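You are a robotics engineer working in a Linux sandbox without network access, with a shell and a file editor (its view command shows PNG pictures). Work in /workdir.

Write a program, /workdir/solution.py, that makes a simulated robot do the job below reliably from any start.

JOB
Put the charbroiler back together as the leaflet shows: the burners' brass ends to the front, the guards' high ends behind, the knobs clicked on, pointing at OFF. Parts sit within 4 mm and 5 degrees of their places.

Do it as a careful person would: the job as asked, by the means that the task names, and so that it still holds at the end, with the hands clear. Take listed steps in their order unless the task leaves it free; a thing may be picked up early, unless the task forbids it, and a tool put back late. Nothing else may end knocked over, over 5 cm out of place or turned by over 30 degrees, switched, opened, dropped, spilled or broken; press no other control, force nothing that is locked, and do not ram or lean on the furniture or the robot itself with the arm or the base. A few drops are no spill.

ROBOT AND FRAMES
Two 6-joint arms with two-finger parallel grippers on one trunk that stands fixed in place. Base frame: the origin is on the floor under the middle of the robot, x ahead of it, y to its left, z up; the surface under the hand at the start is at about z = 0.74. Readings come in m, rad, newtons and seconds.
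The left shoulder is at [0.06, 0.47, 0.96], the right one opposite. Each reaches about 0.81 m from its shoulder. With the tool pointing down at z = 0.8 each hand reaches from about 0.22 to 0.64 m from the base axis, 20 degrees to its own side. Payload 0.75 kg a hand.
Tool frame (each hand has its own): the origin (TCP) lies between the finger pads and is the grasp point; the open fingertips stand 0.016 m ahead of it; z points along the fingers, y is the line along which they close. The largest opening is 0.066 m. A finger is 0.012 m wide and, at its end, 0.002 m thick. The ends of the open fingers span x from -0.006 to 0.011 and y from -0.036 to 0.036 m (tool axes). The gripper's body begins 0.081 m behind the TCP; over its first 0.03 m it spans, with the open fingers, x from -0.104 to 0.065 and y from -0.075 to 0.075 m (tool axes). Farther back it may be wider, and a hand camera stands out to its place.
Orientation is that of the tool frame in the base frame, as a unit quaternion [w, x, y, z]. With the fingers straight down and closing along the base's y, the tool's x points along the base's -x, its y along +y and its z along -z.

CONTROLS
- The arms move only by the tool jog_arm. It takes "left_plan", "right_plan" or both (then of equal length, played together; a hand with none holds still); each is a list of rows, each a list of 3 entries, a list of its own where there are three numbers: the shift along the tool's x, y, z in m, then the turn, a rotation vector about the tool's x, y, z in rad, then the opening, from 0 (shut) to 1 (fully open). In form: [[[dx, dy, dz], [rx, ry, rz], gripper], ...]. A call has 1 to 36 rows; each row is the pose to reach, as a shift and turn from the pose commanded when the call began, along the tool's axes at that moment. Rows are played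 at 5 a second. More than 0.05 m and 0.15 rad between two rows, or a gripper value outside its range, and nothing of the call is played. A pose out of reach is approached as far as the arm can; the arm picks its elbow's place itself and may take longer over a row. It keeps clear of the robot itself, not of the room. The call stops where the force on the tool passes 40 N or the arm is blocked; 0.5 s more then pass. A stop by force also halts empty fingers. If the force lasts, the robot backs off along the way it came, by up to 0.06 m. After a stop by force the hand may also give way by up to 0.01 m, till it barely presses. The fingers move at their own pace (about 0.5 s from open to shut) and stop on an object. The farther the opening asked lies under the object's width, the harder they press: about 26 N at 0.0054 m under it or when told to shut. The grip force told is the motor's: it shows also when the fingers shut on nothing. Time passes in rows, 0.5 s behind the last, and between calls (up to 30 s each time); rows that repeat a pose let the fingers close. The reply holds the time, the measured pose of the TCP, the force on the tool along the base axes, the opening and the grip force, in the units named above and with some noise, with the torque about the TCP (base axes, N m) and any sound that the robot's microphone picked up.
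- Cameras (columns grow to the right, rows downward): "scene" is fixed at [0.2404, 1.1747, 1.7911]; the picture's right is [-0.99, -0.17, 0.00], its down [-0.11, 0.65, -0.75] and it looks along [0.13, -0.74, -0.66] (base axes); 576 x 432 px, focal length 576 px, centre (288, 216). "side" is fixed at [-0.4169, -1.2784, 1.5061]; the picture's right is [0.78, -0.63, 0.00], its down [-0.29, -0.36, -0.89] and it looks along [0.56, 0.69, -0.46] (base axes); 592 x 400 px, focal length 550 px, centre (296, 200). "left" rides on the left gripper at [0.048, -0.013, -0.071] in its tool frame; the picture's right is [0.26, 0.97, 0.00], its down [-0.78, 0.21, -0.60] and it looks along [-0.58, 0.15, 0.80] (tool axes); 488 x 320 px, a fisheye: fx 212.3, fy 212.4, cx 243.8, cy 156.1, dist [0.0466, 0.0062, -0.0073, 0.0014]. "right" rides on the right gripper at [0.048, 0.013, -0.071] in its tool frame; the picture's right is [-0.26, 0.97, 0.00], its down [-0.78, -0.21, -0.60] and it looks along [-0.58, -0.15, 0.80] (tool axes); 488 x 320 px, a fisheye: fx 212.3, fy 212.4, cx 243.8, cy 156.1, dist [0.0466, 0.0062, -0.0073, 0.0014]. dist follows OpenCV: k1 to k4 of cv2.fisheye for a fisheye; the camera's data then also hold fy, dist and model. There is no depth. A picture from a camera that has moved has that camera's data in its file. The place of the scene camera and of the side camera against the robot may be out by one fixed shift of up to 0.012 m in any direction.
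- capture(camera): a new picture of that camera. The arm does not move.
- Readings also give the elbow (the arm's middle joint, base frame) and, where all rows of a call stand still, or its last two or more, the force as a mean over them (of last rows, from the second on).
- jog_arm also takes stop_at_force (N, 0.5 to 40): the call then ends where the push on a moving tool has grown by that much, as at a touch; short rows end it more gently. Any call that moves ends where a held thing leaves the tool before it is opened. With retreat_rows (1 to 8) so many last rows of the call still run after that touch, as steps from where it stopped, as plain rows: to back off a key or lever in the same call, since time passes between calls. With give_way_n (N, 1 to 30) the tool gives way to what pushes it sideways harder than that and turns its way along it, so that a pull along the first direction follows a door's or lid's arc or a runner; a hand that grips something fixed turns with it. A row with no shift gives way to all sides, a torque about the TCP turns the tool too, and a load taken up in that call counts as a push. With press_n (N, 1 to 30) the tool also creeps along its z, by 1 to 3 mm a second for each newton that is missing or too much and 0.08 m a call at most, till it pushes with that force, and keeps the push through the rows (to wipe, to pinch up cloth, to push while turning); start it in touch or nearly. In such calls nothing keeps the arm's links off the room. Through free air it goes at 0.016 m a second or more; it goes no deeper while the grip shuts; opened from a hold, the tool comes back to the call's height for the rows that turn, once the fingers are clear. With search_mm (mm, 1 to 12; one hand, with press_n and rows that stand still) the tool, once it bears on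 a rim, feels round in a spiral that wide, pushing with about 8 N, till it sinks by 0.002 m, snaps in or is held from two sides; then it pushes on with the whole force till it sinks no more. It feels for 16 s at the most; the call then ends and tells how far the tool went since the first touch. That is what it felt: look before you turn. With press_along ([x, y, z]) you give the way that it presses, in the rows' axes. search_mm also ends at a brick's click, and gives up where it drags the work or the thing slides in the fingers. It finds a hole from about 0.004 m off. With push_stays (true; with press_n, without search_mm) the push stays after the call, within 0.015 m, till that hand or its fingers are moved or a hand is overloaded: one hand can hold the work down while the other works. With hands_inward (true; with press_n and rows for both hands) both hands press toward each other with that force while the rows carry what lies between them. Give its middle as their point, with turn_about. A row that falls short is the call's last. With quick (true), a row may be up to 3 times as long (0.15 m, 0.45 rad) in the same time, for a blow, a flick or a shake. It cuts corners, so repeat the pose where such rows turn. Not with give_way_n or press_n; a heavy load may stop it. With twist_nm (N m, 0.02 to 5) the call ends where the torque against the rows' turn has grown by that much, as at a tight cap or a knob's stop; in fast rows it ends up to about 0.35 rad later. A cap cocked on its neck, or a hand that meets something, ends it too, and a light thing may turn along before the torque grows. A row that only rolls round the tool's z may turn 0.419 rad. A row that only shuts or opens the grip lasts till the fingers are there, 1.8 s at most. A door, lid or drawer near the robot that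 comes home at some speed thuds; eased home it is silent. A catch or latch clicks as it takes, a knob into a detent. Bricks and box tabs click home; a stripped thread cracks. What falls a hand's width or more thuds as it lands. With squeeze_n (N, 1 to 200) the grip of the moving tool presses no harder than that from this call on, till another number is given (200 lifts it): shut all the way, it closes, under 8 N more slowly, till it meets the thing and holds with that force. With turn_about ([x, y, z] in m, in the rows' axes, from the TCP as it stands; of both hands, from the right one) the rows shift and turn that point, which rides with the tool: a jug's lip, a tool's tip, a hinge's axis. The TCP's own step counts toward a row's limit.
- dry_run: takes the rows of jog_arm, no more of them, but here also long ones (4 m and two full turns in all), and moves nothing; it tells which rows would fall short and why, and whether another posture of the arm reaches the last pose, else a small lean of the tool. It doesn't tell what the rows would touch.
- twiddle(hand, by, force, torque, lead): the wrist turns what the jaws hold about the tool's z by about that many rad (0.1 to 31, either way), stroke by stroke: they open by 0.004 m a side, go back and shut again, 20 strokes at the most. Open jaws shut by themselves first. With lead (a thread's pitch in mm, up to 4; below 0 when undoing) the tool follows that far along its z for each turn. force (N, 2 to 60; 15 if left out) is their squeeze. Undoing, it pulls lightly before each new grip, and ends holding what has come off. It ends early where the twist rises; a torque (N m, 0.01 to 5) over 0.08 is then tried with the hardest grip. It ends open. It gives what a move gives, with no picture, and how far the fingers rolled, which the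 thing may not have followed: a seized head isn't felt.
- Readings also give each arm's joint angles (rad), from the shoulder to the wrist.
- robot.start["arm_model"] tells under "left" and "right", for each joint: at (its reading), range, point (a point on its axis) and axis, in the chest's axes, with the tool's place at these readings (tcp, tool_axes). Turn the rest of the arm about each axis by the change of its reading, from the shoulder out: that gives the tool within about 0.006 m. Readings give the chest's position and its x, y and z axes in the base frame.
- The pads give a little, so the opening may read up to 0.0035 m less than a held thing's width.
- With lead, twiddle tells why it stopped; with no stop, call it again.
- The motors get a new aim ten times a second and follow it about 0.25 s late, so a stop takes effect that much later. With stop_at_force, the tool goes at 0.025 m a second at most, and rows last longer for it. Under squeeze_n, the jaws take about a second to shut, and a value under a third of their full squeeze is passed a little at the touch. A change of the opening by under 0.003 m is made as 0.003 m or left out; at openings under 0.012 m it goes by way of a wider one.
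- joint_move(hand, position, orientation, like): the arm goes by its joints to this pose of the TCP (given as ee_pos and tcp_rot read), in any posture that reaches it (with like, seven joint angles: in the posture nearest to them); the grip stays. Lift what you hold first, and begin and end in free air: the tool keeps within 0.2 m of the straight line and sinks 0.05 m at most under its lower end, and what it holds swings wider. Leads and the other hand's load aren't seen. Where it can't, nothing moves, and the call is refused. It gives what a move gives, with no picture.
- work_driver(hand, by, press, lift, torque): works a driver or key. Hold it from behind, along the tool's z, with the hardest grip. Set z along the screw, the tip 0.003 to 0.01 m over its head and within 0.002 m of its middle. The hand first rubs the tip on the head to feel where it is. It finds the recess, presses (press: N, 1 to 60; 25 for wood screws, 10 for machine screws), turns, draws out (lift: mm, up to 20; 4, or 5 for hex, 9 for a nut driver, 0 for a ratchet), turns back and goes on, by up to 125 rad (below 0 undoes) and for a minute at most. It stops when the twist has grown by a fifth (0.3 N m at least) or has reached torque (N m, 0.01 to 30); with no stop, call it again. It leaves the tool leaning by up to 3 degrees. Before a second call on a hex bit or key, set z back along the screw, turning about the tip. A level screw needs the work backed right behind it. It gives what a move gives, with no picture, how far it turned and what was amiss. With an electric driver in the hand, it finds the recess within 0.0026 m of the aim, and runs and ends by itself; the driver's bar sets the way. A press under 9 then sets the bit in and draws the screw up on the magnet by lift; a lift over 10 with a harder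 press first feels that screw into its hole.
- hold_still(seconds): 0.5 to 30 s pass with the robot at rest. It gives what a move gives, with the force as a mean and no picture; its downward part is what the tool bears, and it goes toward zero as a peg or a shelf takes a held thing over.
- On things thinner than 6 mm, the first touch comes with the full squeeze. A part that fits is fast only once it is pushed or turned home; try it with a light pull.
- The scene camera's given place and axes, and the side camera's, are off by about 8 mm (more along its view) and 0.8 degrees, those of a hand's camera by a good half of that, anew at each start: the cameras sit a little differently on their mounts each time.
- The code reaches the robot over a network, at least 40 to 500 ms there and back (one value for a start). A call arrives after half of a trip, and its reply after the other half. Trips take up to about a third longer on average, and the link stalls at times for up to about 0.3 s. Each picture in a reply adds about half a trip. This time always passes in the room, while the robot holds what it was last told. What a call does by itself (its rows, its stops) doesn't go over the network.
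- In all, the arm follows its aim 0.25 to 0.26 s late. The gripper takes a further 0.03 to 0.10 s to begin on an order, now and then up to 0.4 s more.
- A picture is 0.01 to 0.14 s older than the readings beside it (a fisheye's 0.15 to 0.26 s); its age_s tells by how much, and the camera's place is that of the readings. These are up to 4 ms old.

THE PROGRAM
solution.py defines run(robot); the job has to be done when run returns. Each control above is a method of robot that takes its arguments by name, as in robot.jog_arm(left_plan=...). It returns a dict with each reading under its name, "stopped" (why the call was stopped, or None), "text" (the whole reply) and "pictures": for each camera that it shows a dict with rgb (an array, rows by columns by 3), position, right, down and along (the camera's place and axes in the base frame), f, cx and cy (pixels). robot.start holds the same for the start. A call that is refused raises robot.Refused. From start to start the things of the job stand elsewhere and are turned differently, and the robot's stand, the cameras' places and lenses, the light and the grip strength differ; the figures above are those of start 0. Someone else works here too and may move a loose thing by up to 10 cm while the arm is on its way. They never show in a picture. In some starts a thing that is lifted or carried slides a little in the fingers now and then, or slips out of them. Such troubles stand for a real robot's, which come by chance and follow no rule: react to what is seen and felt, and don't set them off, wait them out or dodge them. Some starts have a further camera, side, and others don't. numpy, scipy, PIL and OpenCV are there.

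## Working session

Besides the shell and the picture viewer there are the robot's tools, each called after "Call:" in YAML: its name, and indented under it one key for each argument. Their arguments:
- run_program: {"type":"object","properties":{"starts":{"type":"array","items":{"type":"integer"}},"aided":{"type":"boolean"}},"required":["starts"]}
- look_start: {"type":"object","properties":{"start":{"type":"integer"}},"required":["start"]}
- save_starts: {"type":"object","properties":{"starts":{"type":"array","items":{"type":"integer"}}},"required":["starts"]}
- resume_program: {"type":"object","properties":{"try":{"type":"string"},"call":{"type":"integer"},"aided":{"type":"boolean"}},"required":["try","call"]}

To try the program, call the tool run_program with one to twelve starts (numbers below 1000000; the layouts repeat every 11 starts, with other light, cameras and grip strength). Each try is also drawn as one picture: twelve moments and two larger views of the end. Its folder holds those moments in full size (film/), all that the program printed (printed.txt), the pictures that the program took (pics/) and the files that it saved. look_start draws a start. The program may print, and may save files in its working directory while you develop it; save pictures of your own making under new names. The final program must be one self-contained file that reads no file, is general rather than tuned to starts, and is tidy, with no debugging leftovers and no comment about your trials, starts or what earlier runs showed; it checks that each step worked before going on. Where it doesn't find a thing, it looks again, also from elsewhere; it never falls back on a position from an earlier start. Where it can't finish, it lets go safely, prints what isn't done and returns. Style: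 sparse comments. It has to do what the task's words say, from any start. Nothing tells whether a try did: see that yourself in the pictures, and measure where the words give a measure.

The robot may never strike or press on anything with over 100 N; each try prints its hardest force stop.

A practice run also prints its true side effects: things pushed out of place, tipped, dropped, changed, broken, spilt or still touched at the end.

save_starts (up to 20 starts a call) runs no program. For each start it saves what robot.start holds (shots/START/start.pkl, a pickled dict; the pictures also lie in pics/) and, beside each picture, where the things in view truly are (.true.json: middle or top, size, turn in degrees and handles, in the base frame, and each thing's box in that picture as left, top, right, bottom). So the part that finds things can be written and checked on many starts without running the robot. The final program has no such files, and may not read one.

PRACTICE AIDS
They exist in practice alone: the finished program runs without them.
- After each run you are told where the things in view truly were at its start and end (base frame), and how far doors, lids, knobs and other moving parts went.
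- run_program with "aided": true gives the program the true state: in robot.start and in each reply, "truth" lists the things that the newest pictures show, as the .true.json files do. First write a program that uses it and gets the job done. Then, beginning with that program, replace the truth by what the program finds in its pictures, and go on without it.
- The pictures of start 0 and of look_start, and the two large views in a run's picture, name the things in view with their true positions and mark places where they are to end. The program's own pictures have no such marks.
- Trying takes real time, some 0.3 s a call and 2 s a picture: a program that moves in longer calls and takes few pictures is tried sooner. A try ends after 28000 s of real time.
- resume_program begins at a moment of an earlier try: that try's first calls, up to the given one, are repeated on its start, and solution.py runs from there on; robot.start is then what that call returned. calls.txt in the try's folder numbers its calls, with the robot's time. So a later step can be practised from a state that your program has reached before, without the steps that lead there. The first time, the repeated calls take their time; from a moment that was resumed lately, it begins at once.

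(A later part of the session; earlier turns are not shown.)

```bash
cd /workdir && cat src/h_job*
```

```text
# ---------------------------------------------------------------- the job

# Hand poses as x, y (to the hand's own side), z, yaw and forward lean.
PARK = (0.26, 0.50, 1.08, 0, 0)
SURVEY = ((0.33, 0.14, 1.06, -50, 0), (0.44, 0.10, 1.08, 0, 10), (0.30, 0.20, 1.06, -20, -10),
          (0.36, 0.36, 1.08, -95, 5), (0.56, 0.34, 1.08, 0, 15), (0.42, 0.38, 1.08, 0, 0),
          (0.28, 0.40, 1.08, 0, -15), (0.30, 0.62, 1.08, 0, -5), (0.48, 0.62, 1.08, 0, 10), (0.60, 0.46, 1.08, 0, 15))
FARTHER = ((0.66, 0.50, 1.03, -20, 25), (0.67, 0.36, 1.05, 0, 30), (0.62, 0.22, 1.07, 10, 30),
           (0.45, 0.45, 1.0, 60, 0), (0.36, 0.55, 1.0, -60, 0), (0.30, 0.28, 1.02, 40, -10))


def posture(arm, x, y, z, yaw, lean):
    return arm.joints(frame((x, y * arm.side, z), rz(yaw * arm.side * DEG) @ ry(-lean * DEG) @ DOWN))


class Job:
    def __init__(self, robot):
        self.bench = Bench(robot)

    def holder(self):
        return next((arm for arm in self.bench.arms if arm.part), None)

    def loose(self, kind):
        return [part for part in self.bench.parts if part.kind is kind and part.seat is None]

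    def free_seats(self, kind):
        """The seats to fill next: from the sides to the middle, which leaves the hand most room."""
        free = [k for k in range(len(kind.seats)) if all(p.seat != k for p in self.bench.parts if p.kind is kind)]
        return [k for k in free if kind is KNOB or k // 2 == free[0] // 2]

    def first_step(self, part, *options):
        """How the first workable plan begins. Each option gives the seats to aim for and the slack in mm."""
        plans = (Plan(self.bench, part, seats, slack * MM) for seats, slack in options)
        return next((plan.steps[0] for plan in plans if plan.steps), None)

    # getting about

    def travel(self, arm, q):
        arm.anchor()
        if q[1] < arm.q[1] - 0.03:
            arm.heave()
        arm.move(find_route(self.bench, arm, q))

    def park(self, arm):
        if norm(arm.q - posture(arm, *PARK)) > 0.3:
            self.travel(arm, posture(arm, *PARK))

    def go(self, arm, q):
        for other in self.bench.arms:
            if other is not arm:
                self.park(other)
        self.travel(arm, q)

    # finding things

    def survey(self):
        bench, views = self.bench, []
        for arm in bench.arms:
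            arm.anchor()
            arm.move([posture(arm, *PARK)])
        guesses = bench.guess_body()[:5]
        for arm in bench.arms:
            shots = []
            for place in SURVEY:
                arm.move([posture(arm, *place)])
                shots.append((arm.q, bench.capture(arm.hand)))
            arm.move([posture(arm, *PARK)])
            bench.find_mount(arm, [pic for _, pic in shots[:4]])
            for _, pic in shots:
                bench.hide_fingers(pic, arm)
            if not any(bench.adopt(arm, shots, body) for body in guesses):
                raise Halted('the charbroiler was not found')
            guesses = [bench.body]
            views += bench.views_of(arm, shots)
        bench.search_table(views)
        if any(map(bench.missing, KINDS)):
            bench.search_table(views + self.tour(itertools.product(bench.arms, FARTHER)))
        bench.set_bounds()

    def tour(self, stops):
        views = []
        for arm, place in stops:
            if arm.grip < 1:
                arm.set_fingers(FULL_OPENING)
            self.go(arm, posture(arm, *place))
            views.append(self.bench.look(arm))
        return views

    def look_round(self):
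        self.bench.search_table(self.tour(itertools.product(self.bench.arms, SURVEY + FARTHER)))

    def look_for(self, part):
        """Finds a lost part again: on the table about its last place, then on top of other things, then anywhere."""
        bench, near = self.bench, part.pose[:3, 3]
        bench.parts.remove(part)
        stops = list(itertools.product(bench.arms, SURVEY + FARTHER))
        away = lambda stop: norm(carry(stop[0].tool(posture(stop[0], *stop[1])), np.array([-0.1, 0, 0.28])) - near)
        nearest = sorted(stops, key=away)[:5]
        views = self.tour(stop for stop in stops if stop in nearest)
        bench.search_table(views)
        if bench.missing(part.kind):
            bench.search_heaps(views, part.kind, near)
        if bench.missing(part.kind):
            self.look_round()

    def confirm(self, part, arm):
        """Looks at a part before touching it; False if it lies so differently that the plan must change."""
        planned, kind = part.pose, part.kind
        variants = [frame(R=rz(a * DEG)) for a in range(0, 360, 45 if kind is KNOB and part.level else 360)]
        along = 1.5 if kind is GUARD else 10
        doubt = spread((along, 10, 1), (0.5, 0.5, 20 if kind is KNOB else 4)) if part.level else spread(1.5, 1)
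        found = self.bench.measure(part, arm, self.bench.look(arm), doubt, variants, 0.4 if part.level else 0.3)
        moved = np.abs(kind.misfit(part.pose, planned)).max() > 8 * MM
        if not found or moved and kind is GUARD:
            raise Lost(part, 'is not where it was seen')
        return not moved

    # taking

    def fetch(self, kind):
        """Takes the handiest loose part, or draws one closer."""
        bench = self.bench
        awkward = {part: min(strain(arm.joints(part.pose @ kind.grasps)).min() for arm in bench.arms)
                   for part in self.loose(kind)}
        parts = sorted(awkward, key=lambda part: (part.on_table(), awkward[part]))
        if not parts[0].on_table():
            parts = parts[:1]
        for limit, slack in ((1.5 if kind in (GRATE, RADIANT) else 6, 0), (np.inf, 0), (np.inf, 3)):
            for part in parts:
                drawing = limit < np.inf and part.on_table() and kind is not KNOB
                direct = not drawing or awkward[part] <= limit or part.balky
                stance = direct and self.first_step(part, (self.free_seats(kind), slack))
                if stance:
                    return self.carry_out(self.take, part, stance)
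                rake = Rake(bench, part) if drawing else None
                if rake and rake.tools:
                    return self.rake(part, rake)
        raise Halted(f'no {kind.name} can be taken')

    def take(self, part, stance):
        bench, arm, kind = self.bench, stance.arm, part.kind
        relative = inv(part.pose) @ stance.pose @ stance.grasp
        goal = lambda height: shifted(part.pose @ relative, height * way_out(part.pose @ relative))
        arm.set_fingers(stance.opening)
        self.go(arm, arm.joints(shifted(goal(0), stance.hover * UP)))
        if not self.confirm(part, arm):
            return
        above = kind.shape.high[2] - carry(relative, FINGERTIP)[2] + 9 * MM
        arm.creep(goal(above))
        if not bench.measure(part, arm, bench.look(arm), spread((2, 2, 1), (0.5, 0.5, 6 if kind is KNOB else 1)), least=0.37):
            raise Lost(part, 'is not where it was seen')
        arm.creep(goal(above - 5 * MM), upright=0.5, tolerance=MM)
        arm.creep(goal(0), tolerance=1.2 * MM, touching=True)
        if arm.tool()[2, 3] - goal(0)[2, 3] > 4 * MM:
            raise Halted(f'the fingers did not get down beside a {kind.name}')
        arm.set_fingers(0)
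        if abs(arm.opening - stance.width) > 5.5 * MM:
            arm.set_fingers(stance.opening)
            raise Halted(f'the fingers missed a {kind.name}')
        gripped, lift = goal(0), [goal(12 * MM), shifted(goal(0), stance.hover * UP)]
        if part.on_table():
            part.home = part.pose
        arm.hold(part, inv(stance.grasp), stance.width)
        for tool in lift:
            arm.creep(tool)
        bench.look(arm)
        if arm.load_support < 0.25:
            raise Lost(part, 'did not come up with the hand')
        if kind is GRATE and differs(arm.held, arm.taken, 8, 7):
            arm.creep(gripped, touching=True)
            self.let_go(arm, stance, part.pose)
            raise Lost(part, 'was not taken by its middle')

    def rake(self, part, rake):
        bench, arm, planned = self.bench, rake.arm, part.pose
        arm.set_fingers(rake.opening)
        self.go(arm, arm.joints(shifted(rake.tools[0], 45 * MM * UP)))
        if not self.confirm(part, arm):
            return
        tools = part.pose @ inv(planned) @ np.array(rake.tools)
        above = part.pose[2, 3] + part.kind.shape.high[2] - carry(tools[0], FINGERTIP)[2] + 9 * MM
        arm.creep(shifted(tools[0], max(above, 14 * MM) * UP), upright=0.5, tolerance=2 * MM)
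        arm.creep(tools[0], tolerance=2 * MM if rake.gripping else np.inf, touching=True)
        if rake.gripping:
            arm.set_fingers(0)
        arm.move(arm.joints(tools[1:]), SLOW, touching=True)
        arm.set_fingers(rake.opening)
        part.pose = shifted(part.pose, rake.shift)
        arm.rise(55 * MM, tools[-1])
        lags = [frame(-share * rake.shift @ part.pose[:3, :3], rz(a * DEG)) for share in np.arange(6) / 5 for a in (0, -20, 20)]
        if not bench.measure(part, arm, bench.look(arm), spread((12, 10, 1), (0.5, 0.5, 7)), lags, 0.47):
            raise Lost(part, 'did not follow the fingers')
        part.balky = norm((part.pose - planned)[:3, 3]) < 0.3 * norm(rake.shift)

    # putting

    @staticmethod
    def lead(stance, pose, **options):
        stance.arm.creep(stance.eased(pose) @ inv(stance.arm.held), pose[:3, 3], touching=True, **options)

    def line_up(self, stance, pose, tolerance):
        arm, part = stance.arm, stance.arm.part
        for _ in range(4):
            arm.creep(stance.eased(pose) @ inv(arm.held), pose[:3, 3], 0.4, tolerance)
            self.bench.look(arm)
            if arm.wrenched():
                raise Halted(f'a {part.kind.name} met something on its way')
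            if np.abs(part.kind.misfit(part.pose, stance.eased(pose)) * (1, 1, 0.4)).max() < 1.2 * tolerance:
                break

    def square_up(self, stance, seat):
        """Leads a guard, its front a little low, against the back plate, which sets it level and shows where it lies."""
        arm, at = stance.arm, lambda back: seat @ frame((back * MM, 0, 35 * MM), ry(-2 * DEG))
        self.line_up(stance, at(-7), 1.5 * MM)
        for pose in map(at, (8, 13, 18)):
            self.lead(stance, pose)
            if (inv(pose) @ arm.part.pose)[0, 3] < -3 * MM:
                break
        lying, pads = inv(seat) @ arm.part.pose, frame((inv(seat) @ arm.tool() @ PADS)[:3, 3])
        lying = pads @ frame(R=ry(np.arcsin(lying[2, 0]))) @ inv(pads) @ lying
        lying[0, 3] = 1.5 * MM
        arm.hold(arm.part, inv(arm.tool()) @ seat @ lying, arm.width)

    def hang(self, stance):
        """Sets the raised leg of a tilted guard on its wall, and slides it across until it drops astride."""
        axes = stance.spot.pose[:3, :3] * (1, np.sign(stance.pose[2, 1]), 1)
        at = lambda *offset: shifted(stance.pose, axes @ offset * MM)
        self.square_up(stance, at(0, -3, 0))
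        self.lead(stance, at(2, -4, 20))
        self.line_up(stance, at(0, -4, 17), MM)
        for pose in (at(0.5, -4, 8), at(0.5, 4, 8), at(1, 2, -1)):
            self.lead(stance, pose)
        self.bench.look(stance.arm)
        if GUARD.misfit(stance.arm.part.pose, stance.pose)[:, 2].max() > 7 * MM:
            raise Halted('a guard caught on its wall')

    def passes(self, stance, gate, at):
        """Whether the load gets below a gate at the given depth. Where it catches, it is rubbed sideways."""
        arm, part = stance.arm, stance.arm.part

        def caught():
            self.bench.look(arm)
            return part.kind.misfit(part.pose, stance.pose)[:, 2].max() > gate - 3.5 * MM or arm.wrenched()

        def sunk(aside):
            droop = abs(stance.eased(at(aside))[2, 0]) * part.kind.shape.high[0]
            return shifted(at(aside), -np.clip(droop, 0, max(gate - 9 * MM, 0)) * UP)

        self.lead(stance, sunk(0))
        if gate < 4 * MM or not caught():
            return True
        off = (part.kind.ends(part.pose) - part.kind.ends(at(0))) @ stance.spot.pose[:3, :3]
        toward = -np.sign(off[off[:, 2].argmax(), 1])
        for aside in (3.5 * toward, -3.5 * toward, 0):
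            self.lead(stance, sunk(aside))
        return not caught()

    def tuck(self, stance, gate):
        """Lowers one end past its guide first and slides it to the wall, so that the other end clears its own.
        Pushing on the wall drives the soft arm sideways, which the aim allows for. Gives the shift that centres the load."""
        arm, seat, kind = stance.arm, stance.spot.pose, stance.arm.part.kind
        inward = -2.5 * np.sign(kind.seats[stance.spot.seat][1, 3]) * (kind is GRATE)
        at = lambda back, aside, up, pitch: (
            seat @ frame(np.array([way * back, aside + inward, up]) * MM + gate * UP, ry(way * pitch * DEG)) @ inv(seat) @ stance.pose)
        way, tilt = 1, 2.5 * arm.can_lift(arm.q)
        for _ in range(3):
            self.line_up(stance, at(-4, 0, 9, tilt), 1.5 * MM)
            lying = arm.part.pose[:3, 0]
            if way * lying[2] * (lying @ seat[:3, 0]) > 1.5 * DEG:
                way = -way
                self.lead(stance, at(-4, 0, 9, tilt))
            drift = 0.6 * way * arm.side
            self.lead(stance, at(-4, 0, -5, tilt))
            self.lead(stance, at(5.5, 3.7 * drift, -5, tilt))
            if self.passes(stance, gate, lambda aside: at(3.5, aside + 1.7 * drift, -9.5, 0)):
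                return np.clip((inv(seat) @ arm.part.pose)[0, 3] - way * 1.5 * MM, -3 * MM, 3 * MM) * seat[:3, 0]
        raise Halted(f'a {kind.name} keeps catching at an end')

    def thread(self, stance, gate):
        """Lowers the load between two cheeks."""
        arm, kind, held, along = stance.arm, stance.arm.part.kind, stance.arm.held, 0
        at = lambda height, aside: shifted(stance.approach(kind, height), stance.spot.pose[:3, 1] * aside * MM + stance.pose[:3, 0] * along)
        for _ in range(3):
            self.line_up(stance, at(gate + 4 * MM, 0), 0.8 * MM)
            if self.passes(stance, gate, lambda aside: at(max(gate - 9 * MM, -MM), aside)):
                return
            if differs(arm.held, held, 8, 10):
                break
            misfit = kind.misfit(arm.part.pose, stance.pose)
            along += np.clip(0.3 * (misfit[0, 2] - misfit[1, 2]), -2 * MM, 2 * MM) * (kind is TROUGH)
        raise Halted(f'a {kind.name} keeps catching at a side')

    def lower(self, stance):
        """Lowers the load through each guide of its seat."""
        kind = stance.arm.part.kind
        raised = carry(stance.pose, kind.shape.corners)[:, 2].min() - stance.spot.pose[2, 3]
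        for k, gate in enumerate(kind.gates - raised):
            if k == 0 and kind is not TROUGH:
                stance.pose = shifted(stance.pose, self.tuck(stance, gate))
            elif gate > MM:
                self.thread(stance, gate)
            else:
                return self.line_up(stance, stance.pose, 0.8 * MM)
        if kind is GRATE:
            self.lead(stance, shifted(stance.pose, 3 * MM * UP), upright=0.4, tolerance=0.8 * MM)
        self.lead(stance, stance.pose)

    def press_on(self, stance):
        """Sets a knob on its stem and pushes until it snaps home."""
        arm, seat = stance.arm, stance.pose
        for force, search in ((20, 3), (26, 5), (30, 7)):
            if arm.part.pose[2, 3] > seat[2, 3] + 5 * MM or force == 30:
                self.line_up(stance, shifted(seat, (KNOB.gates[0] + 3 * MM) * UP), 0.7 * MM)
            reply = arm.send([arm.command] * 4, press_n=force, press_along=(-arm.tool()[2, :3]).tolist(), search_mm=search)
            self.bench.look(arm)
            if 'snap' in reply['text'].partition('heard')[2]:
                return
        raise Halted('a knob does not snap onto its stem')

    def put(self, part, stance):
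        bench, arm, seat, kind = self.bench, stance.arm, stance.spot.seat, part.kind
        self.go(arm, arm.joints(stance.approach(kind, stance.hover) @ inv(arm.held)))
        bench.look(arm)
        if differs(arm.held, inv(stance.grasp), 4, 4):
            return
        stance.find_leeway(bench)
        if seat is None:
            self.line_up(stance, shifted(stance.pose, 9 * MM * UP), 2 * MM)
            self.lead(stance, stance.pose, tolerance=1.5 * MM)
        else:
            {KNOB: self.press_on, GUARD: self.hang}.get(kind, self.lower)(stance)
        self.let_go(arm, stance, min((stance.spot.pose @ turn for turn in kind.turns), key=lambda T: norm(T - stance.pose)))
        part.level = seat is None
        if seat is None:
            if not bench.measure(part, arm, bench.look(arm), spread((4, 4, 1), (0.5, 0.5, 4))):
                raise Lost(part, 'is not where it was set down')
        elif self.sits(part, arm):
            part.seat = seat

    @staticmethod
    def let_go(arm, stance, pose):
        arm.part.pose, tool = pose, arm.tool()
        arm.hold(None)
        arm.set_fingers(stance.opening)
        arm.rise(25 * MM, tool)
        arm.rise(max(stance.hover, 45 * MM), tool)

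    def sits(self, part, arm):
        """Whether a part that has been let go over its seat lies in it."""
        bench, kind, wanted = self.bench, part.kind, part.pose
        for q in viewpoints(bench, arm, part)[:2]:
            self.travel(arm, q)
            part.pose = wanted
            if bench.measure(part, arm, bench.look(arm), spread((2, 2.5, 1.5), (4, 1, 1.2)), kind.perches(), 0.28):
                if np.abs(kind.misfit(part.pose, wanted)).max() < 3.4 * MM and not differs(part.pose, wanted, 3.6, 4.5):
                    part.pose = levelled(part.pose, wanted[2, 3])
                    return True
        return False

    # the whole

    def recover(self, trouble):
        """Gets the hands back into free air, and finds a lost part again."""
        bench = self.bench
        for arm in bench.arms:
            if isinstance(trouble, Lost) and arm.part is trouble.part:
                arm.hold(None)
            if arm.tool()[2, 3] < 1.0:
                self.attempt(arm.rise, 45 * MM)
        if isinstance(trouble, Lost):
            self.look_for(trouble.part)

    def carry_out(self, step, part, stance):
        """A grasp with which a step fails is shunned for such steps in later plans."""
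        try:
            step(part, stance)
        except Halted:
            part.spoilt.append((stance.arm, stance.grasp, None if step == self.take else stance.spot.seat is not None))
            raise

    def advance(self, kind):
        holder = self.holder()
        if holder:
            part, unsure = holder.part, kind is GUARD and differs(holder.held, holder.taken, 4, 3.5)
            seats = [] if unsure else self.free_seats(kind)
            stance = self.first_step(part, (seats, 0), ([], 0), (seats, 3), ([], 5))
            if stance:
                return self.carry_out(self.put, part, stance)
            self.set_down(holder)
            if not self.bench.measure(part, holder, self.bench.look(holder), spread((4, 4, 6), (10, 3, 3))):
                raise Lost(part, 'is not where it was set down')
        elif self.loose(kind):
            self.fetch(kind)
        else:
            self.look_round()
            if not self.loose(kind):
                raise Halted(f'a {kind.name} is missing')

    def install(self, kind):
        """Seats all parts of a kind; False if too much goes wrong."""
        setbacks, trouble = 0, None
        for _ in range(20 + 10 * len(kind.seats)):
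            try:
                if trouble:
                    pending, trouble = trouble, None
                    self.recover(pending)
                self.advance(kind)
            except Halted as error:
                print(error)
                setbacks, trouble = setbacks + 1, error
            if not self.free_seats(kind) or setbacks > 9:
                break
        return not self.free_seats(kind)

    def set_down(self, arm):
        """Lowers the load straight down until it bears, and lets go."""
        part, drop = arm.part, 0
        while min(self.bench.gap(part.points() - drop * UP, part), part.points()[:, 2].min() - drop - TABLE) > 3 * MM:
            drop += 2 * MM
        self.attempt(arm.creep, shifted(arm.tool(), -(drop + 3 * MM) * UP))
        part.level = False
        arm.hold(None)
        arm.set_fingers(arm.opening + 8 * MM)
        arm.rise(60 * MM)

    def free_hand(self, arm):
        stance = arm.part and self.first_step(arm.part, ([], 0), ([], 5))
        if stance:
            self.attempt(self.put, arm.part, stance)
        if arm.part:
            self.set_down(arm)

    @staticmethod
    def attempt(step, *arguments):
        try:
            step(*arguments)
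        except Halted as error:
            print(error)
            return False
        return True

    def run(self):
        if self.attempt(self.survey):
            all(map(self.install, KINDS))
            for arm in self.bench.arms:
                self.attempt(self.free_hand, arm)
            for arm in self.bench.arms:
                self.attempt(self.park, arm)
        left = [f'{kind.name}s' for kind in KINDS if self.free_seats(kind)]
        print('not done: ' + ', '.join(left) if left else 'all parts are in place')


def run(robot):
    Job(robot).run()
```

```bash
cd /workdir && cat src/b_shapes.py src/e_arm.py
```

```text
# ---------------------------------------------------------------- the charbroiler, its parts and the hand
# The body's frame lies on the table under the firebox with x to the back. A part's frame lies
# under its middle, with x along it (to the back when it is in place).

PITCH, INNER, OUTER, LEDGE, STEM, WALL_TOP = 100.5, 151.2, 166.4, 79.5, -232.2, 157.7
STEPS = ((85.5, 49.3), (101.8, 81.6), (113.0, 115.5), (123.9, 127.6), (135.2, 0))
SIDES, ROWS = (-1, 1), (-PITCH, PITCH, 0)


def body_shape():
    under, end, plate, panel = 12.3, 135.2, -140.9, -191.2
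    solids = [box(-85.5, 85.5, -INNER, INNER, under, 29.8), box(end, 136.5, -172.7, 172.7, under, 229.8),
              box(plate, -end, -OUTER, OUTER, under, 99.8), box(panel, plate, -OUTER, OUTER, under, 59.7),
              box(-260.8, panel, -OUTER, OUTER, under, LEDGE)]
    for s in SIDES:
        solids += [box(-end, end, s * INNER, s * OUTER, under, WALL_TOP),
                   box(panel, plate, s * 102.5, s * OUTER, 59.7, LEDGE),
                   box(plate, -end, s * INNER, s * OUTER, 99.8, 169.8)]
        solids += [box(s * x, s * far, -INNER, INNER, under, z) for (x, z), (far, _) in zip(STEPS, STEPS[1:])]
        for y, t in itertools.product(ROWS, SIDES):
            solids += [box(s * 86.4, s * 101.8, y + t * 13.7, y + t * 21.2, 49.3, 59.7),
                       box(s * 103.5, s * 113.0, y + t * 27.8, y + t * 35.4, 81.6, 88.1)]
    solids += [prism(2, LEDGE, 90.3, circle(STEM, y, 3.5, 16)) for y in ROWS]
    return Shape([(v, 'steel') for v in solids])


def patch(x0, x1, y, z):
    return np.array([(x0, -y, z), (x1, -y, z), (x1, y, z), (x0, y, z)])


def burner_shape():
    solids = [(box(-100, -50.8, -11.4, 11.4, 0, 23), 'brass'), (box(80.5, 100.2, -11.6, 11.6, 0, 23.1), 'iron'),
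              (prism(0, -50.8, 80.5, circle(0, 12, 11.9)), 'iron')]
    ports = [(patch(x - 1.4, x + 1.4, 1.4, 24), 'white') for x in range(-40, 69, 9)]
    return Shape(solids, [(patch(-88.7, -64.3, 6, 23), 'iron')] + ports)


def radiant_shape():
    return Shape([(prism(0, -111, 111, [(0, 26.9), (-26.1, 11.4), (-26.1, 0), (26.1, 0), (26.1, 11.4)]), 'copper')])


def grate_shape():
    bar = np.array([(9.8, 1.8), (20.3, 1.8), (20.3, 20.6), (18.5, 23.5), (11.6, 23.5), (9.8, 20.6)])
    solids = [prism(0, -122, 122, bar * (s, 1)) for s in SIDES] + [box(-4, 4, -9.8, 9.8, 1.2, 8)]
    return Shape([(v, 'iron') for v in solids + [box(s * 110.9, s * 122, -28.8, 28.8, 0, 10) for s in SIDES]])


def guard_shape():
    end = 133.5
    solids = [box(-end, end, s * 12, s * 10.5, 0, 13.9) for s in SIDES] + [box(-end, end, -12, 12, 13.9, 15.4)]
    solids += [prism(1, -1.1, 1.1, [(-end, 15.4), (end, 15.4), (end, 82.2), (28.9, 82.2), (-end, 34.7)])]
    return Shape([(v, 'steel') for v in solids])


def trough_shape():
    solids = [box(-100, 100, s * 20, s * 22, 0, 40) for s in SIDES] + [box(s * 98, s * 100, -20, 20, 0, 40) for s in SIDES]
    return Shape([(v, 'steel') for v in solids + [box(-98, 98, -20, 20, 0, 2)]])


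def knob_shape():
    disc = np.array([(*p, z) for r, z in ((18.8, 0), (17.0, 14.9)) for p in circle(0, 0, r, 24)])
    return Shape([(disc, 'iron'), (box(-16.4, 16.4, -5.4, 5.4, 14.9, 30.6), 'iron')],
                 [(patch(1, 15.5, 1.6, 30.6), 'white')], step=MM)


def finger_solids(side, opening=0.0):
    """One finger in the tool's frame, in mm."""
    layers = ((15.0, -0.9, 9.0, 0.0, 2.1), (-40.0, -20.8, 19.8, 5.54, 26.4), (-57.5, -27.1, 19.8, 7.3, 28.0))
    wedge = np.array([(x, y, z) for z, x0, x1, y0, y1 in layers for x in (x0, x1) for y in (y0, y1)])
    solids = wedge, prism(1, 7.8, 26.6, circle(18.1, -50.5, 9.8, 24)), box(-18.3, 22.5, 7.8, 28.5, -81, -57.5)
    return [((v + (0, opening / 2, 0)) * (1, side, 1), 'iron') for v in solids]


def thinned(P, cell):
    return P[np.unique(np.floor(P / cell).astype(int), axis=0, return_index=True)[1]]


def skin(x0, x1, y0, y1, z0, z1, step=12):
    """Points on the faces of a box, in metres."""
    axes = [np.linspace(a, b, int((b - a) / step) + 2) for a, b in ((x0, x1), (y0, y1), (z0, z1))]
    P = np.array(list(itertools.product(*axes)))
    return P[((P == (x0, y0, z0)) | (P == (x1, y1, z1))).any(1)] * MM


FULL_OPENING = 0.066
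FINGERTIP = np.array([4, 0, 15]) * MM
PADS = frame(FINGERTIP - (0, 0, 6 * MM))
OPEN_FINGERS = Shape(finger_solids(-1, 66) + finger_solids(1, 66), step=0.5 * MM, outline_only=True)
FINGER_EDGES = Shape(finger_solids(1)).P
FINGER_POINTS = thinned(FINGER_EDGES, 5 * MM)
PALM_POINTS = np.vstack([skin(-24, 20, -75, 75, -104, -75), skin(-106, -55, -23, 23, -140, -100, 18),
                         skin(38, 66, -24, 24, -92, -70, 18), skin(-38, 38, -38, 38, -200, -110, 30)])
HAND_CORNERS = np.array([*itertools.product((-24, 20), (-75, -62, -50, 50, 62, 75), (-75,)),
                         *itertools.product((-106, 66), (-23, 23), (-92,))]) * MM
BODY = body_shape()
BODY_BLOCKS = [skin(-261, -141, -167, 167, 0, 80, 40), skin(-141, 136, -167, 167, 0, 158, 40),
               skin(135, 137, -173, 173, 0, 230, 40)]


def fingers_at(opening, points=FINGER_POINTS):
    return [(points + (0, opening / 2, 0)) * (1, s, 1) for s in SIDES]


def both_ways(values):
    return sorted({s * v for v in values for s in SIDES})


def grasps(width, tip, touch, middle=0, offsets=(0, 12, 24, 36), lever=20, aside=0, rolls=(0,), turn=0, cost=0.0):
    """Tool poses on a part, with the fingertips down to tip and the middle of their touch at touch."""
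    found = []
    choices = both_ways(offsets), both_ways([aside]), both_ways(rolls), range(-40, 41, 8), (0, 180)
    for offset, y, roll, pitch, flip in itertools.product(*choices):
        R = rz((turn + flip) * DEG) @ rx(roll * DEG) @ ry(pitch * DEG) @ DOWN
        depth = (5 * abs(R[2, 0]) + (width / 2 + 2) * abs(R[2, 1]) + tip - touch) / R[2, 2]
        pose = frame(np.array([middle + offset, y, touch]) * MM - R @ (FINGERTIP - (0, 0, depth * MM)), R)
        found.append((pose, width * MM, cost + (offset / lever) ** 2 + (pitch / 40) ** 2 + (roll / 25) ** 2))
    return found


def trough_grasps():
    """A trough is taken by a wall. It shows where it lies along the fingers only if an end is under the camera."""
    ends = np.array([(-98, 0, 36), (98, 0, 36)]) * MM
    return [(pose, width, cost + 4 * (carry(inv(pose), ends)[:, 0].max() > 50 * MM))
            for pose, width, cost in grasps(2.0, 26, 33, offsets=(0, 28, 54, 64), lever=70, aside=21)]


class Kind:
    """A sort of part. At the heights of its gates above the seat it enters a guide; on its way down it keeps a berth
    to the front. It may be taken rolled by tilts, and let go askew (roll, sideways shift, height). At shelf it can
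    wait on the body's ledge."""

    def __init__(self, name, shape, weight, seats, gates, shelf, holds, tows=(), reversible=False, tilts=(),
                 askew=((0, 0, 0),), berth=0):
        self.name, self.shape, self.weight, self.shelf, self.berth = name, shape, weight, shelf * MM, berth * MM
        self.seats, self.gates = [frame(np.array(p) * MM, rz(yaw * DEG)) for *p, yaw in seats], np.array(gates) * MM
        self.turns = [frame(R=rz(a)) for a in ((0, np.pi) if reversible else (0,))]
        self.yaws = np.arange(0, 360 / len(self.turns), 4 if shape.high[0] > 50 * MM else 45) * DEG
        self.tilts = np.array(both_ways((0,) + tilts)) * DEG
        self.askew = np.array(sorted({(s * r, s * y, z) for r, y, z in askew for s in SIDES})) * (DEG, MM, MM)
        self.points = thinned(shape.P, 7 * MM)
        holds = [hold for hold in holds if shape.distance(carry(hold[0], PALM_POINTS)).min() > 6 * MM]
        self.grasps, self.widths, self.grasp_costs = (np.array(column) for column in zip(*holds))
        tows = [hold for hold in tows if self.clears(hold[0], hold[1] + 14 * MM)]
        self.tows, self.tow_width = np.array([hold[0] for hold in tows]), max([hold[1] for hold in tows], default=0)

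    def clears(self, tool, opening):
        return self.shape.distance(carry(tool, np.vstack([*fingers_at(opening), PALM_POINTS]))).min() > MM

    def ends(self, pose):
        return carry(pose, np.array([self.shape.low, self.shape.high]) * (1, 0, 0))

    def misfit(self, pose, wanted):
        """How far the two ends lie from where they are wanted, in the level axes of that place."""
        return (self.ends(pose) - self.ends(wanted)) @ rz(yaw_of(wanted))

    def perches(self):
        """Ways to lie over a seat: home, or with an end or both held up by a guide."""
        length, heights = self.shape.high[0] - self.shape.low[0], (0, *self.gates)
        return [frame((0, 0, (a + b) / 2), ry(np.arcsin((a - b) / length)))
                for a, b in itertools.product(heights, heights) if abs(a - b) < length / 4]


BURNER = Kind('burner', burner_shape(), 2.8, [(0, y, 49.3, 0) for y in ROWS], (32.3, 10.4), -210,
              grasps(23.6, 2.5, 12, rolls=(0, 7)) + grasps(23.6, 1, 12, rolls=(14, 20, 26), cost=0.3),
              grasps(23.6, 3, 12, offsets=(0, 30, 70), rolls=(0, 12, 24)),
              askew=[(0, 0, z) for z in (0, 6, 12, 17, 22)])
RADIANT = Kind('radiant', radiant_shape(), 1.6, [(0, y, 81.6, 0) for y in ROWS], (33.9, 6.5), -196,
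               grasps(52.2, 3, 7) + grasps(52.2, 5.5, 8.5, cost=1),
               grasps(52.2, 3, 7, offsets=(0, 40, 85), rolls=(0, 7)), True, (4, 7),
               [(roll, 0, z) for roll in (0, 4, 7, 10) for z in (0, 4, 10, 16)])
GRATE = Kind('grate', grate_shape(), 6.2, [(0, y, 115.5, 0) for y in (-121.5, 121.5, -61.2, 61.2, 0)], (12.1,), -196,
             grasps(40.6, 9, 15, offsets=(0, 10), lever=8) + grasps(10.5, 10.5, 16, offsets=(0, 6), lever=4, aside=15, cost=2),
             grasps(12, 9.5, 16, offsets=(0, 20, 45, 85), aside=15, rolls=(0, 12, 20, 28, 36)), True, (6, 11))
GUARD = Kind('guard', guard_shape(), 1.5, [(0, s * 158.8, WALL_TOP - 13.9, 0) for s in SIDES], (13.9,), -210,
             grasps(2.2, 55, 66, middle=12), grasps(2.2, 28, 38, offsets=(0, 40, 80), rolls=(0, 12)),
             tilts=(6, 12), askew=[(6, 0.7, 0)], berth=12)
TROUGH = Kind('trough', trough_shape(), 1.2, [(-166, 0, 59.7, 90)], (40.1, 19.8), -201,
              trough_grasps(), grasps(2.0, 26, 33, offsets=(0, 40, 70), aside=21, rolls=(0, 12, 24)),
              True, (6, 11, 16, 22, 28), askew=[(0, 0, 0), (5, 1, 0)], berth=5)
KNOB = Kind('knob', knob_shape(), 0.3, [(STEM, y, LEDGE, 0) for y in ROWS], (10.8,), -222,
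            grasps(10.8, 18, 24, offsets=(0,)) + grasps(32.8, 18, 24, offsets=(0,), turn=90, cost=1.5))
KINDS = BURNER, RADIANT, GRATE, GUARD, TROUGH, KNOB


# ---------------------------------------------------------------- the arms

UPPER_ARM, ELBOW_SET, FOREARM, HAND = 0.3059, 0.196, 0.3, 0.1997
LOWEST = np.array([-2.0, -1.1, ELBOW_SET + 0.3, -2.8, 0.26, -2.85])
HIGHEST = np.array([2.0, 1.265, 2.8, 2.8, 2.05, 2.85])
FAST, SLOW = 32 * MM, 5 * MM
CAMERA_MOUNT = {'left': frame((0.048, -0.0128, -0.071), rot((-0.5433, -0.4199, 1.2654))),
                'right': frame((0.048, 0.0128, -0.0702), rot((-0.4481, -0.5832, 1.7606)))}


def chain(q):
    """Tool pose from the shoulder, the elbow and wrist, and the tool's twist per joint."""
    turned = rz(q[0])
    fore = turned @ ry(q[1] + q[2])
    rolled = fore @ rz(q[3])
    R = rolled @ ry(q[4]) @ rz(q[5])
    elbow = turned @ ry(q[1] + ELBOW_SET)[:, 2] * UPPER_ARM
    wrist = elbow + fore[:, 2] * FOREARM
    axes = np.array([(0, 0, 1), turned[:, 1], turned[:, 1], fore[:, 2], rolled[:, 1], R[:, 2]])
    return frame(wrist + R[:, 2] * HAND, R), np.array([elbow, wrist]), axes


def jacobian(q):
    T, (elbow, wrist), axes = chain(q)
    levers = T[:3, 3] - np.array([0 * elbow, 0 * elbow, elbow, wrist, wrist, wrist])
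    return np.c_[np.cross(axes, levers) @ T[:3, :3], axes @ T[:3, :3]].T


def unchain(T):
    """Joint angles for tool poses from the shoulder; beyond reach the elbow comes out straight."""
    x, y, z = np.moveaxis(T[..., :3, 3] - T[..., :3, 2] * HAND, -1, 0)
    pan, r = np.arctan2(y, x), np.hypot(x, y)
    bend = np.arccos(np.clip((r * r + z * z - UPPER_ARM ** 2 - FOREARM ** 2) / (2 * UPPER_ARM * FOREARM), -1, 1))
    lift = np.arctan2(r, z) - np.arctan2(FOREARM * np.sin(bend), UPPER_ARM + FOREARM * np.cos(bend))
    c, s, cf, sf = np.cos(pan), np.sin(pan), np.cos(lift + bend), np.sin(lift + bend)
    rows = np.array([[c * cf, s * cf, -sf], [-s, c, 0 * c], [c * sf, s * sf, cf]])
    W = np.moveaxis(rows, (0, 1), (-2, -1)) @ T[..., :3, :3]
    return np.stack([pan, lift - ELBOW_SET, bend + ELBOW_SET, np.arctan2(W[..., 1, 2], W[..., 0, 2]),
                     np.arccos(np.clip(W[..., 2, 2], -1, 1)), np.arctan2(W[..., 2, 1], -W[..., 2, 0])], -1)


def allowed(q, slack=0.0):
    return ((q > LOWEST - slack) & (q < HIGHEST + slack)).all(-1)


def way_out(tool):
    """The steepest way that keeps the fingers on their own sides of a part."""
    return unit(UP - tool[:3, 1] * tool[2, 1])


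def effort(q, weight):
    """How far the shoulder must trail its command in order to rise with a load."""
    fore = q[..., 1] + q[..., 2]
    wrist = UPPER_ARM * np.sin(q[..., 1] + ELBOW_SET) + FOREARM * np.sin(fore)
    hand = HAND * (np.sin(fore) * np.cos(q[..., 4]) + np.cos(fore) * np.cos(q[..., 3]) * np.sin(q[..., 4]))
    return 0.0428 + 0.09 * (wrist - 0.45) + 0.0091 * weight * (wrist + hand)


def with_shoulder(q, angle, height):
    """The posture with the shoulder at a given angle, the wrist at a height above its own and the hand's bearing kept."""
    T, (_, wrist), _ = chain(q)
    drop = wrist[2] + height - UPPER_ARM * np.cos(angle + ELBOW_SET)
    elbow = max(np.arccos(np.clip(drop / FOREARM, -1, 1)) - angle, LOWEST[2] - 0.05)
    wrist = chain(np.r_[q[0], angle, elbow, q[3:]])[1][1]
    return unchain(frame(wrist + HAND * T[:3, 2], T[:3, :3]))


class Play:
    """How far the joints rest from their command: sag, and friction against the last motion."""
    JERK = np.array([1.2, 2, 2.7, 3, 3, 3]) * 1e-3

    def __init__(self):
        self.values = 1e-3 * np.array([[0, 0, 0, 2.3, 0, 0], [23, 60, 6.6, 19.4, 29, 2.5], [5, 0, 4, 7, 0, 1],
                                       [0, 0, 20, 3, 0, 0], [0, 0, 20, 4, 0, 0], [0, 0, 0, 3, 0, 0]])
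        doubt = 1e-3 * np.array([[2, 3, 0, 1, 2, 0], [6, 15, 1, 3, 8, 0.7], [8, 15, 3, 2, 4, 2],
                                 [3, 3, 15, 1, 1, 0], [6, 6, 15, 1, 1, 0], [3, 3, 0, 1, 1, 0]])
        self.cov = np.array([np.diag(d ** 2) for d in doubt])
        self.side, self.weight = np.zeros(6), 0.0

    def terms(self, q, side):
        far = UPPER_ARM * np.sin(q[1] + ELBOW_SET) + FOREARM * np.sin(q[1] + q[2]) - 0.45
        load = -self.weight * chain(q)[0][2, :3] @ jacobian(q)[:3]
        return np.c_[np.ones(6), np.full(6, far), load, -side, -side * far, -side * np.abs(load)]

    def offset(self, q, side):
        return (self.terms(q, side) * self.values).sum(1)

    def unsettle(self, milliradians):
        """Lets the sag drift, and the friction a little."""
        self.cov[:, 0, 0] += np.square(1e-3 * np.asarray(milliradians))
        self.cov[:, 3, 3] += np.square(0.25e-3 * np.asarray(milliradians))

    def learn(self, q, command, sliding):
        h = self.terms(q, self.side)
        gain = np.einsum('jab,jb->ja', self.cov, h) * sliding[:, None]
        stretched = np.array([0, 1, 2, 0, 1, 0]) * 1.2e-3 / max(q[2] - ELBOW_SET, 0.2)
        total = (gain * h).sum(1) + (0.8 * self.JERK) ** 2 + stretched ** 2
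        self.values += gain * ((q - command - (h * self.values).sum(1)) / total)[:, None]
        self.cov -= gain[:, :, None] * gain[:, None] / total[:, None, None]


class Halted(Exception):
    """A step did not go as planned."""


class Lost(Halted):
    """A part is not where it was thought to be."""

    def __init__(self, part, how):
        super().__init__(f'a {part.kind.name} {how}')
        self.part = part


class Arm:
    """One arm. q holds joint readings; tool and camera give where these truly put the hand."""
    DOUBT = np.r_[25 * MM, 25 * MM, 5 * MM, np.array([0.4, 0.4, 2, 0.8, 0.8, 2.5, 2.5, 2.5]) * DEG,
                  np.full(3, 1.2 * MM), np.full(3, 0.2 * DEG)]
    SCATTER = spread(0.6, 0.17)
    SUBSETS = np.array(list(itertools.product((False, True), repeat=6)))

    def __init__(self, robot, hand):
        self.robot, self.hand = robot, hand
        self.side = 1 if hand == 'left' else -1
        self.shoulder = np.array([0.06, 0.47 * self.side, 0.96])
        self.mount = CAMERA_MOUNT[hand]
        self.forget()
        self.play, self.stall = Play(), 0.071
        self.hold(None)
        self.read(robot.start)
        self.grip = 1.0
        self.command, self.adrift = self.reading, True

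    def read(self, reply):
        value = lambda name: np.array(reply[f'{self.hand}_{name}'], float)
        turn = Rotation.from_quat(np.roll(value('tcp_rot'), -1)).as_matrix()
        self.reading, self.angles = frame(value('ee_pos') - self.shoulder, turn), value('joint angles')
        q = self.angles[[0, 1, 3, 4, 5, 6]] * (-self.side, 1, 1, -self.side, 1, -self.side)
        J, miss = jacobian(q)[:3], (inv(chain(q)[0]) @ self.reading)[:3, 3]
        self.q = q + J.T @ np.linalg.solve(J @ J.T + 0.1 * np.eye(3), miss)
        self.opening = float(value('gripper_width'))
        if self.part:
            self.part.pose = self.tool() @ self.held

    # where the hand truly is

    def forget(self):
        self.errors, self.cov, self.sights = np.zeros(17), np.diag(self.DOUBT ** 2), []
        self.local = np.zeros(6)

    def base(self, errors):
        return frame(self.shoulder + errors[:3], rot((errors[3], errors[4], 0)))

    def modelled(self, q, errors):
        return self.base(errors) @ chain(q + errors[5:11])[0] @ self.mount @ twist(errors[11:])

    def slopes(self, q, errors):
        camera = self.modelled(q, errors)
        from_base = adjoint(inv(camera) @ self.base(errors))[:, :5]
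        return np.c_[from_base, adjoint(inv(self.mount)) @ jacobian(q + errors[5:11]), np.eye(6)]

    def camera(self, q=None):
        return self.modelled(self.q if q is None else q, self.errors) @ twist(self.local)

    def tool(self, q=None):
        return self.camera(q) @ inv(self.mount)

    def joints(self, tools):
        end = self.mount @ twist(self.errors[11:]) @ twist(self.local) @ inv(self.mount)
        return unchain(inv(self.base(self.errors)) @ tools @ inv(end)) - self.errors[5:11]

    def forearm(self, q):
        elbow, wrist = carry(self.base(self.errors), chain(q + self.errors[5:11])[1])
        return np.linspace(elbow, wrist, 9)

    def camera_cov(self):
        H = self.slopes(self.q, self.errors)
        return H @ self.cov @ H.T + self.SCATTER

    def calibrate(self, camera, info):
        """Takes in where a picture of the body has shown the camera to be."""
        noise = np.linalg.inv(info + np.linalg.inv(spread(100, 30)))
        self.sights.append((self.q, camera, np.linalg.inv(noise + self.SCATTER)))
        for _ in range(3 if len(self.sights) < 4 else 1):
            H, g = np.diag(self.DOUBT ** -2), -self.errors / self.DOUBT ** 2
            for q, seen, weight in self.sights:
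                miss, J = untwist(inv(self.modelled(q, self.errors)) @ seen), self.slopes(q, self.errors)
                trust = 1 / (1 + miss @ weight @ miss / 25) if len(self.sights) > 3 else 1
                H, g = H + trust * J.T @ weight @ J, g + trust * J.T @ weight @ miss
            self.cov = np.linalg.inv(H)
            self.errors = self.errors + self.cov @ g
        self.local = 0.8 * self.SCATTER @ weight @ untwist(inv(self.modelled(self.q, self.errors)) @ camera)

    def hold(self, part, held=None, width=None):
        self.part, self.held, self.taken, self.width, self.load_support = part, held, held, width, 0.6
        self.play.weight = part.kind.weight if part else 0.0
        self.play.unsettle([0, 3, 3, 1, 2, 0])

    def wrenched(self):
        """Whether something turns the load so hard that it pries the fingers apart."""
        return self.opening > self.width + 2.5 * MM

    # moving

    def can_lift(self, q):
        """Far out, the shoulder can hold and lower a heavy part but not raise it."""
        return effort(q, self.play.weight) < self.stall

    def rest_command(self):
        self.play.side = np.zeros(6)
        return chain(np.clip(self.q - self.play.offset(self.q, self.play.side), LOWEST, HIGHEST))[0]

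    def anchor(self):
        """In free air, makes the commanded pose known again."""
        if self.adrift:
            goal = self.rest_command()
            turn = np.roll(Rotation.from_matrix(goal[:3, :3]).as_quat(), 1)
            try:
                reply = self.robot.joint_move(hand=self.hand, position=(goal[:3, 3] + self.shoulder).tolist(),
                                              orientation=turn.tolist(), like=self.angles.tolist())
            except self.robot.Refused:
                return
            self.read(reply)
            self.command, self.adrift = goal, bool(reply['stopped'])
            self.play.unsettle([3, 8, 8, 3, 3, 3])

    def send(self, poses, **options):
        steps = [untwist(inv(self.command) @ T).tolist() for T in poses]
        reply = self.robot.jog_arm(**{self.hand + '_plan': [[s[:3], s[3:], self.grip] for s in steps]}, **options)
        self.command = poses[-1]
        self.read(reply)
        short = any(words in reply['text'] for words in ('out of reach', "robot's body", 'short by'))
        if reply['stopped'] or short or options:
            self.command, self.adrift = self.rest_command(), True
            self.play.unsettle([5, 15, 10, 5, 5, 5])
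        if self.part and ('left the tool' in str(reply['stopped']) or self.opening < self.width - 6 * MM):
            raise Lost(self.part, 'slipped out of the fingers')
        if short or reply['stopped'] and not options:
            raise Halted(f'the {self.hand} arm ' + ('met something' if reply['stopped'] else 'fell short'))
        return reply

    def set_fingers(self, opening):
        self.grip = float(np.clip(opening / FULL_OPENING, 0, 1))
        self.send([self.command] * 3)

    @staticmethod
    def stride(a, b):
        """Length of a move, with turns counted as the way of a point 0.31 m out."""
        twists = np.array([jacobian(q) @ (b - a) for q in (a, (a + b) / 2, b)])
        return max(norm(twists[:, :3], axis=1).max(), 0.31 * norm(twists[:, 3:], axis=1).max(), 0.2 * np.abs(b - a).max())

    def move(self, path, pace=FAST, touching=False):
        """Takes the joints through the given angles. A joint that is to rest gets a command in the middle of its play."""
        play, rows, travel = self.play, [], 0.0
        last, q = unchain(self.command), self.q
        for goal in path:
            start, step, side = q, goal - q, np.sign(goal - q)
            eased = last + 0.8 * (play.offset(q, play.side) - play.offset(q, 0 * side))
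            pace_here = pace if min(q[2], goal[2]) > ELBOW_SET + 0.6 else min(pace, FAST / 2)
            parts = int(np.ceil(self.stride(q, goal) / pace_here - 0.1)) or 1
            for share in np.arange(0 if pace < FAST and (side != play.side)[:3].any() else 1, parts + 1) / parts:
                q = start + step * share
                command = np.where(side == 0, eased, q - play.offset(q, side))
                command[2] = max(command[2], ELBOW_SET + 0.2)
                count = int(self.stride(last, command) / (40 * MM if pace == FAST else 8 * MM)) + 1
                rows += [chain(last + (command - last) * k / count)[0] for k in range(1, count + 1)]
                last = command
            play.side, travel = side, travel + norm(step)
        play.unsettle(np.array([0.6, 1.5, 1.5, 0.8, 1.2, 0.7]) * (0.7 + 2.5 * min(travel, 1.5)))
        self.local = self.local * np.exp(-travel ** 2)
        rows.append(rows[-1])
        for first in range(0, len(rows), 36):
            self.send(rows[first:first + 36])
        if self.part and side[1] < 0 and self.q[1] - q[1] > 0.012 and self.q[1] - last[1] > 0.082:
            self.stall = min(self.stall, effort(self.q, play.weight) - 0.002)
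        elif pace < FAST:
            done = (self.q - start) * side
            play.learn(self.q, last, done > np.maximum(0.7 * np.abs(step), 2e-3) if touching else (side != 0) & (done > -2e-3))

    def heave(self):
        """Tries the shoulder alone where it may be too weak to rise; a rise of the whole arm would then end in a dip."""
        if self.part and self.can_lift(self.q) and effort(self.q, self.play.weight) > self.stall - 0.008:
            self.move([self.q - (0, 0.035, 0, 0, 0, 0)], SLOW)
            if not self.can_lift(self.q):
                raise Halted(f'the {self.hand} arm cannot lift a {self.part.kind.name} here')

    def rise(self, height, tool=None):
        """Takes the hand up from a pose, as steeply as it can reach."""
        tool = self.tool() if tool is None else tool
        ways = (unit((1 - share) * way_out(tool) - share * tool[:3, 2]) for share in (0, 0.25, 0.5, 0.75, 1))
        goals = (shifted(tool, height * way) for way in ways)
        self.creep(next((goal for goal in goals if allowed(self.joints(goal), 0.05)), tool), touching=True)

    def trimmed(self, goal, point, upright):
        """Joint angles toward a tool pose; a joint stays put where moving it would do more harm than good."""
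        wanted = self.joints(goal)
        if not allowed(wanted, 0.08):
            raise Halted(f'the {self.hand} arm cannot reach')
        step = wanted - self.q
        A = np.array([1, 1, upright, 0.04, 0.04, 0.1])[:, None] * adjoint(inv(frame(point)) @ goal) @ jacobian(wanted)
        best, least, strong = self.q, np.inf, self.can_lift(self.q)
        for moving in self.SUBSETS:
            B = A[:, moving]
            change = np.zeros(6)
            change[moving] = step[moving] + np.linalg.solve(B.T @ B + 4e-4 * np.eye(moving.sum()), B.T @ A @ (step * ~moving))
            jerk = self.play.JERK * np.where(change * self.play.side > 0, 0.8, 1.0) * moving
            cost = norm(A @ (change - step)) ** 2 + norm(A * jerk) ** 2 + 4e-4 * norm(change - step) ** 2
            if cost < least and (strong or change[1] >= 0):
                best, least = self.q + change, cost
        return best

    def creep(self, goal, point=None, upright=1.0, tolerance=np.inf, touching=False):
        """A short exact move that brings a point of the hand or its load to where the goal has it."""
        point = goal[:3, 3] if point is None else point
        for _ in range(4):
            q = self.trimmed(goal, point, upright)
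            if (q == self.q).all():
                return
            self.move([q], SLOW, touching)
            miss = untwist(inv(frame(point)) @ self.tool() @ inv(goal) @ frame(point))
            if norm(miss * (1, 1, upright / 2, 0.02, 0.02, 0.1)) < tolerance:
                return
```

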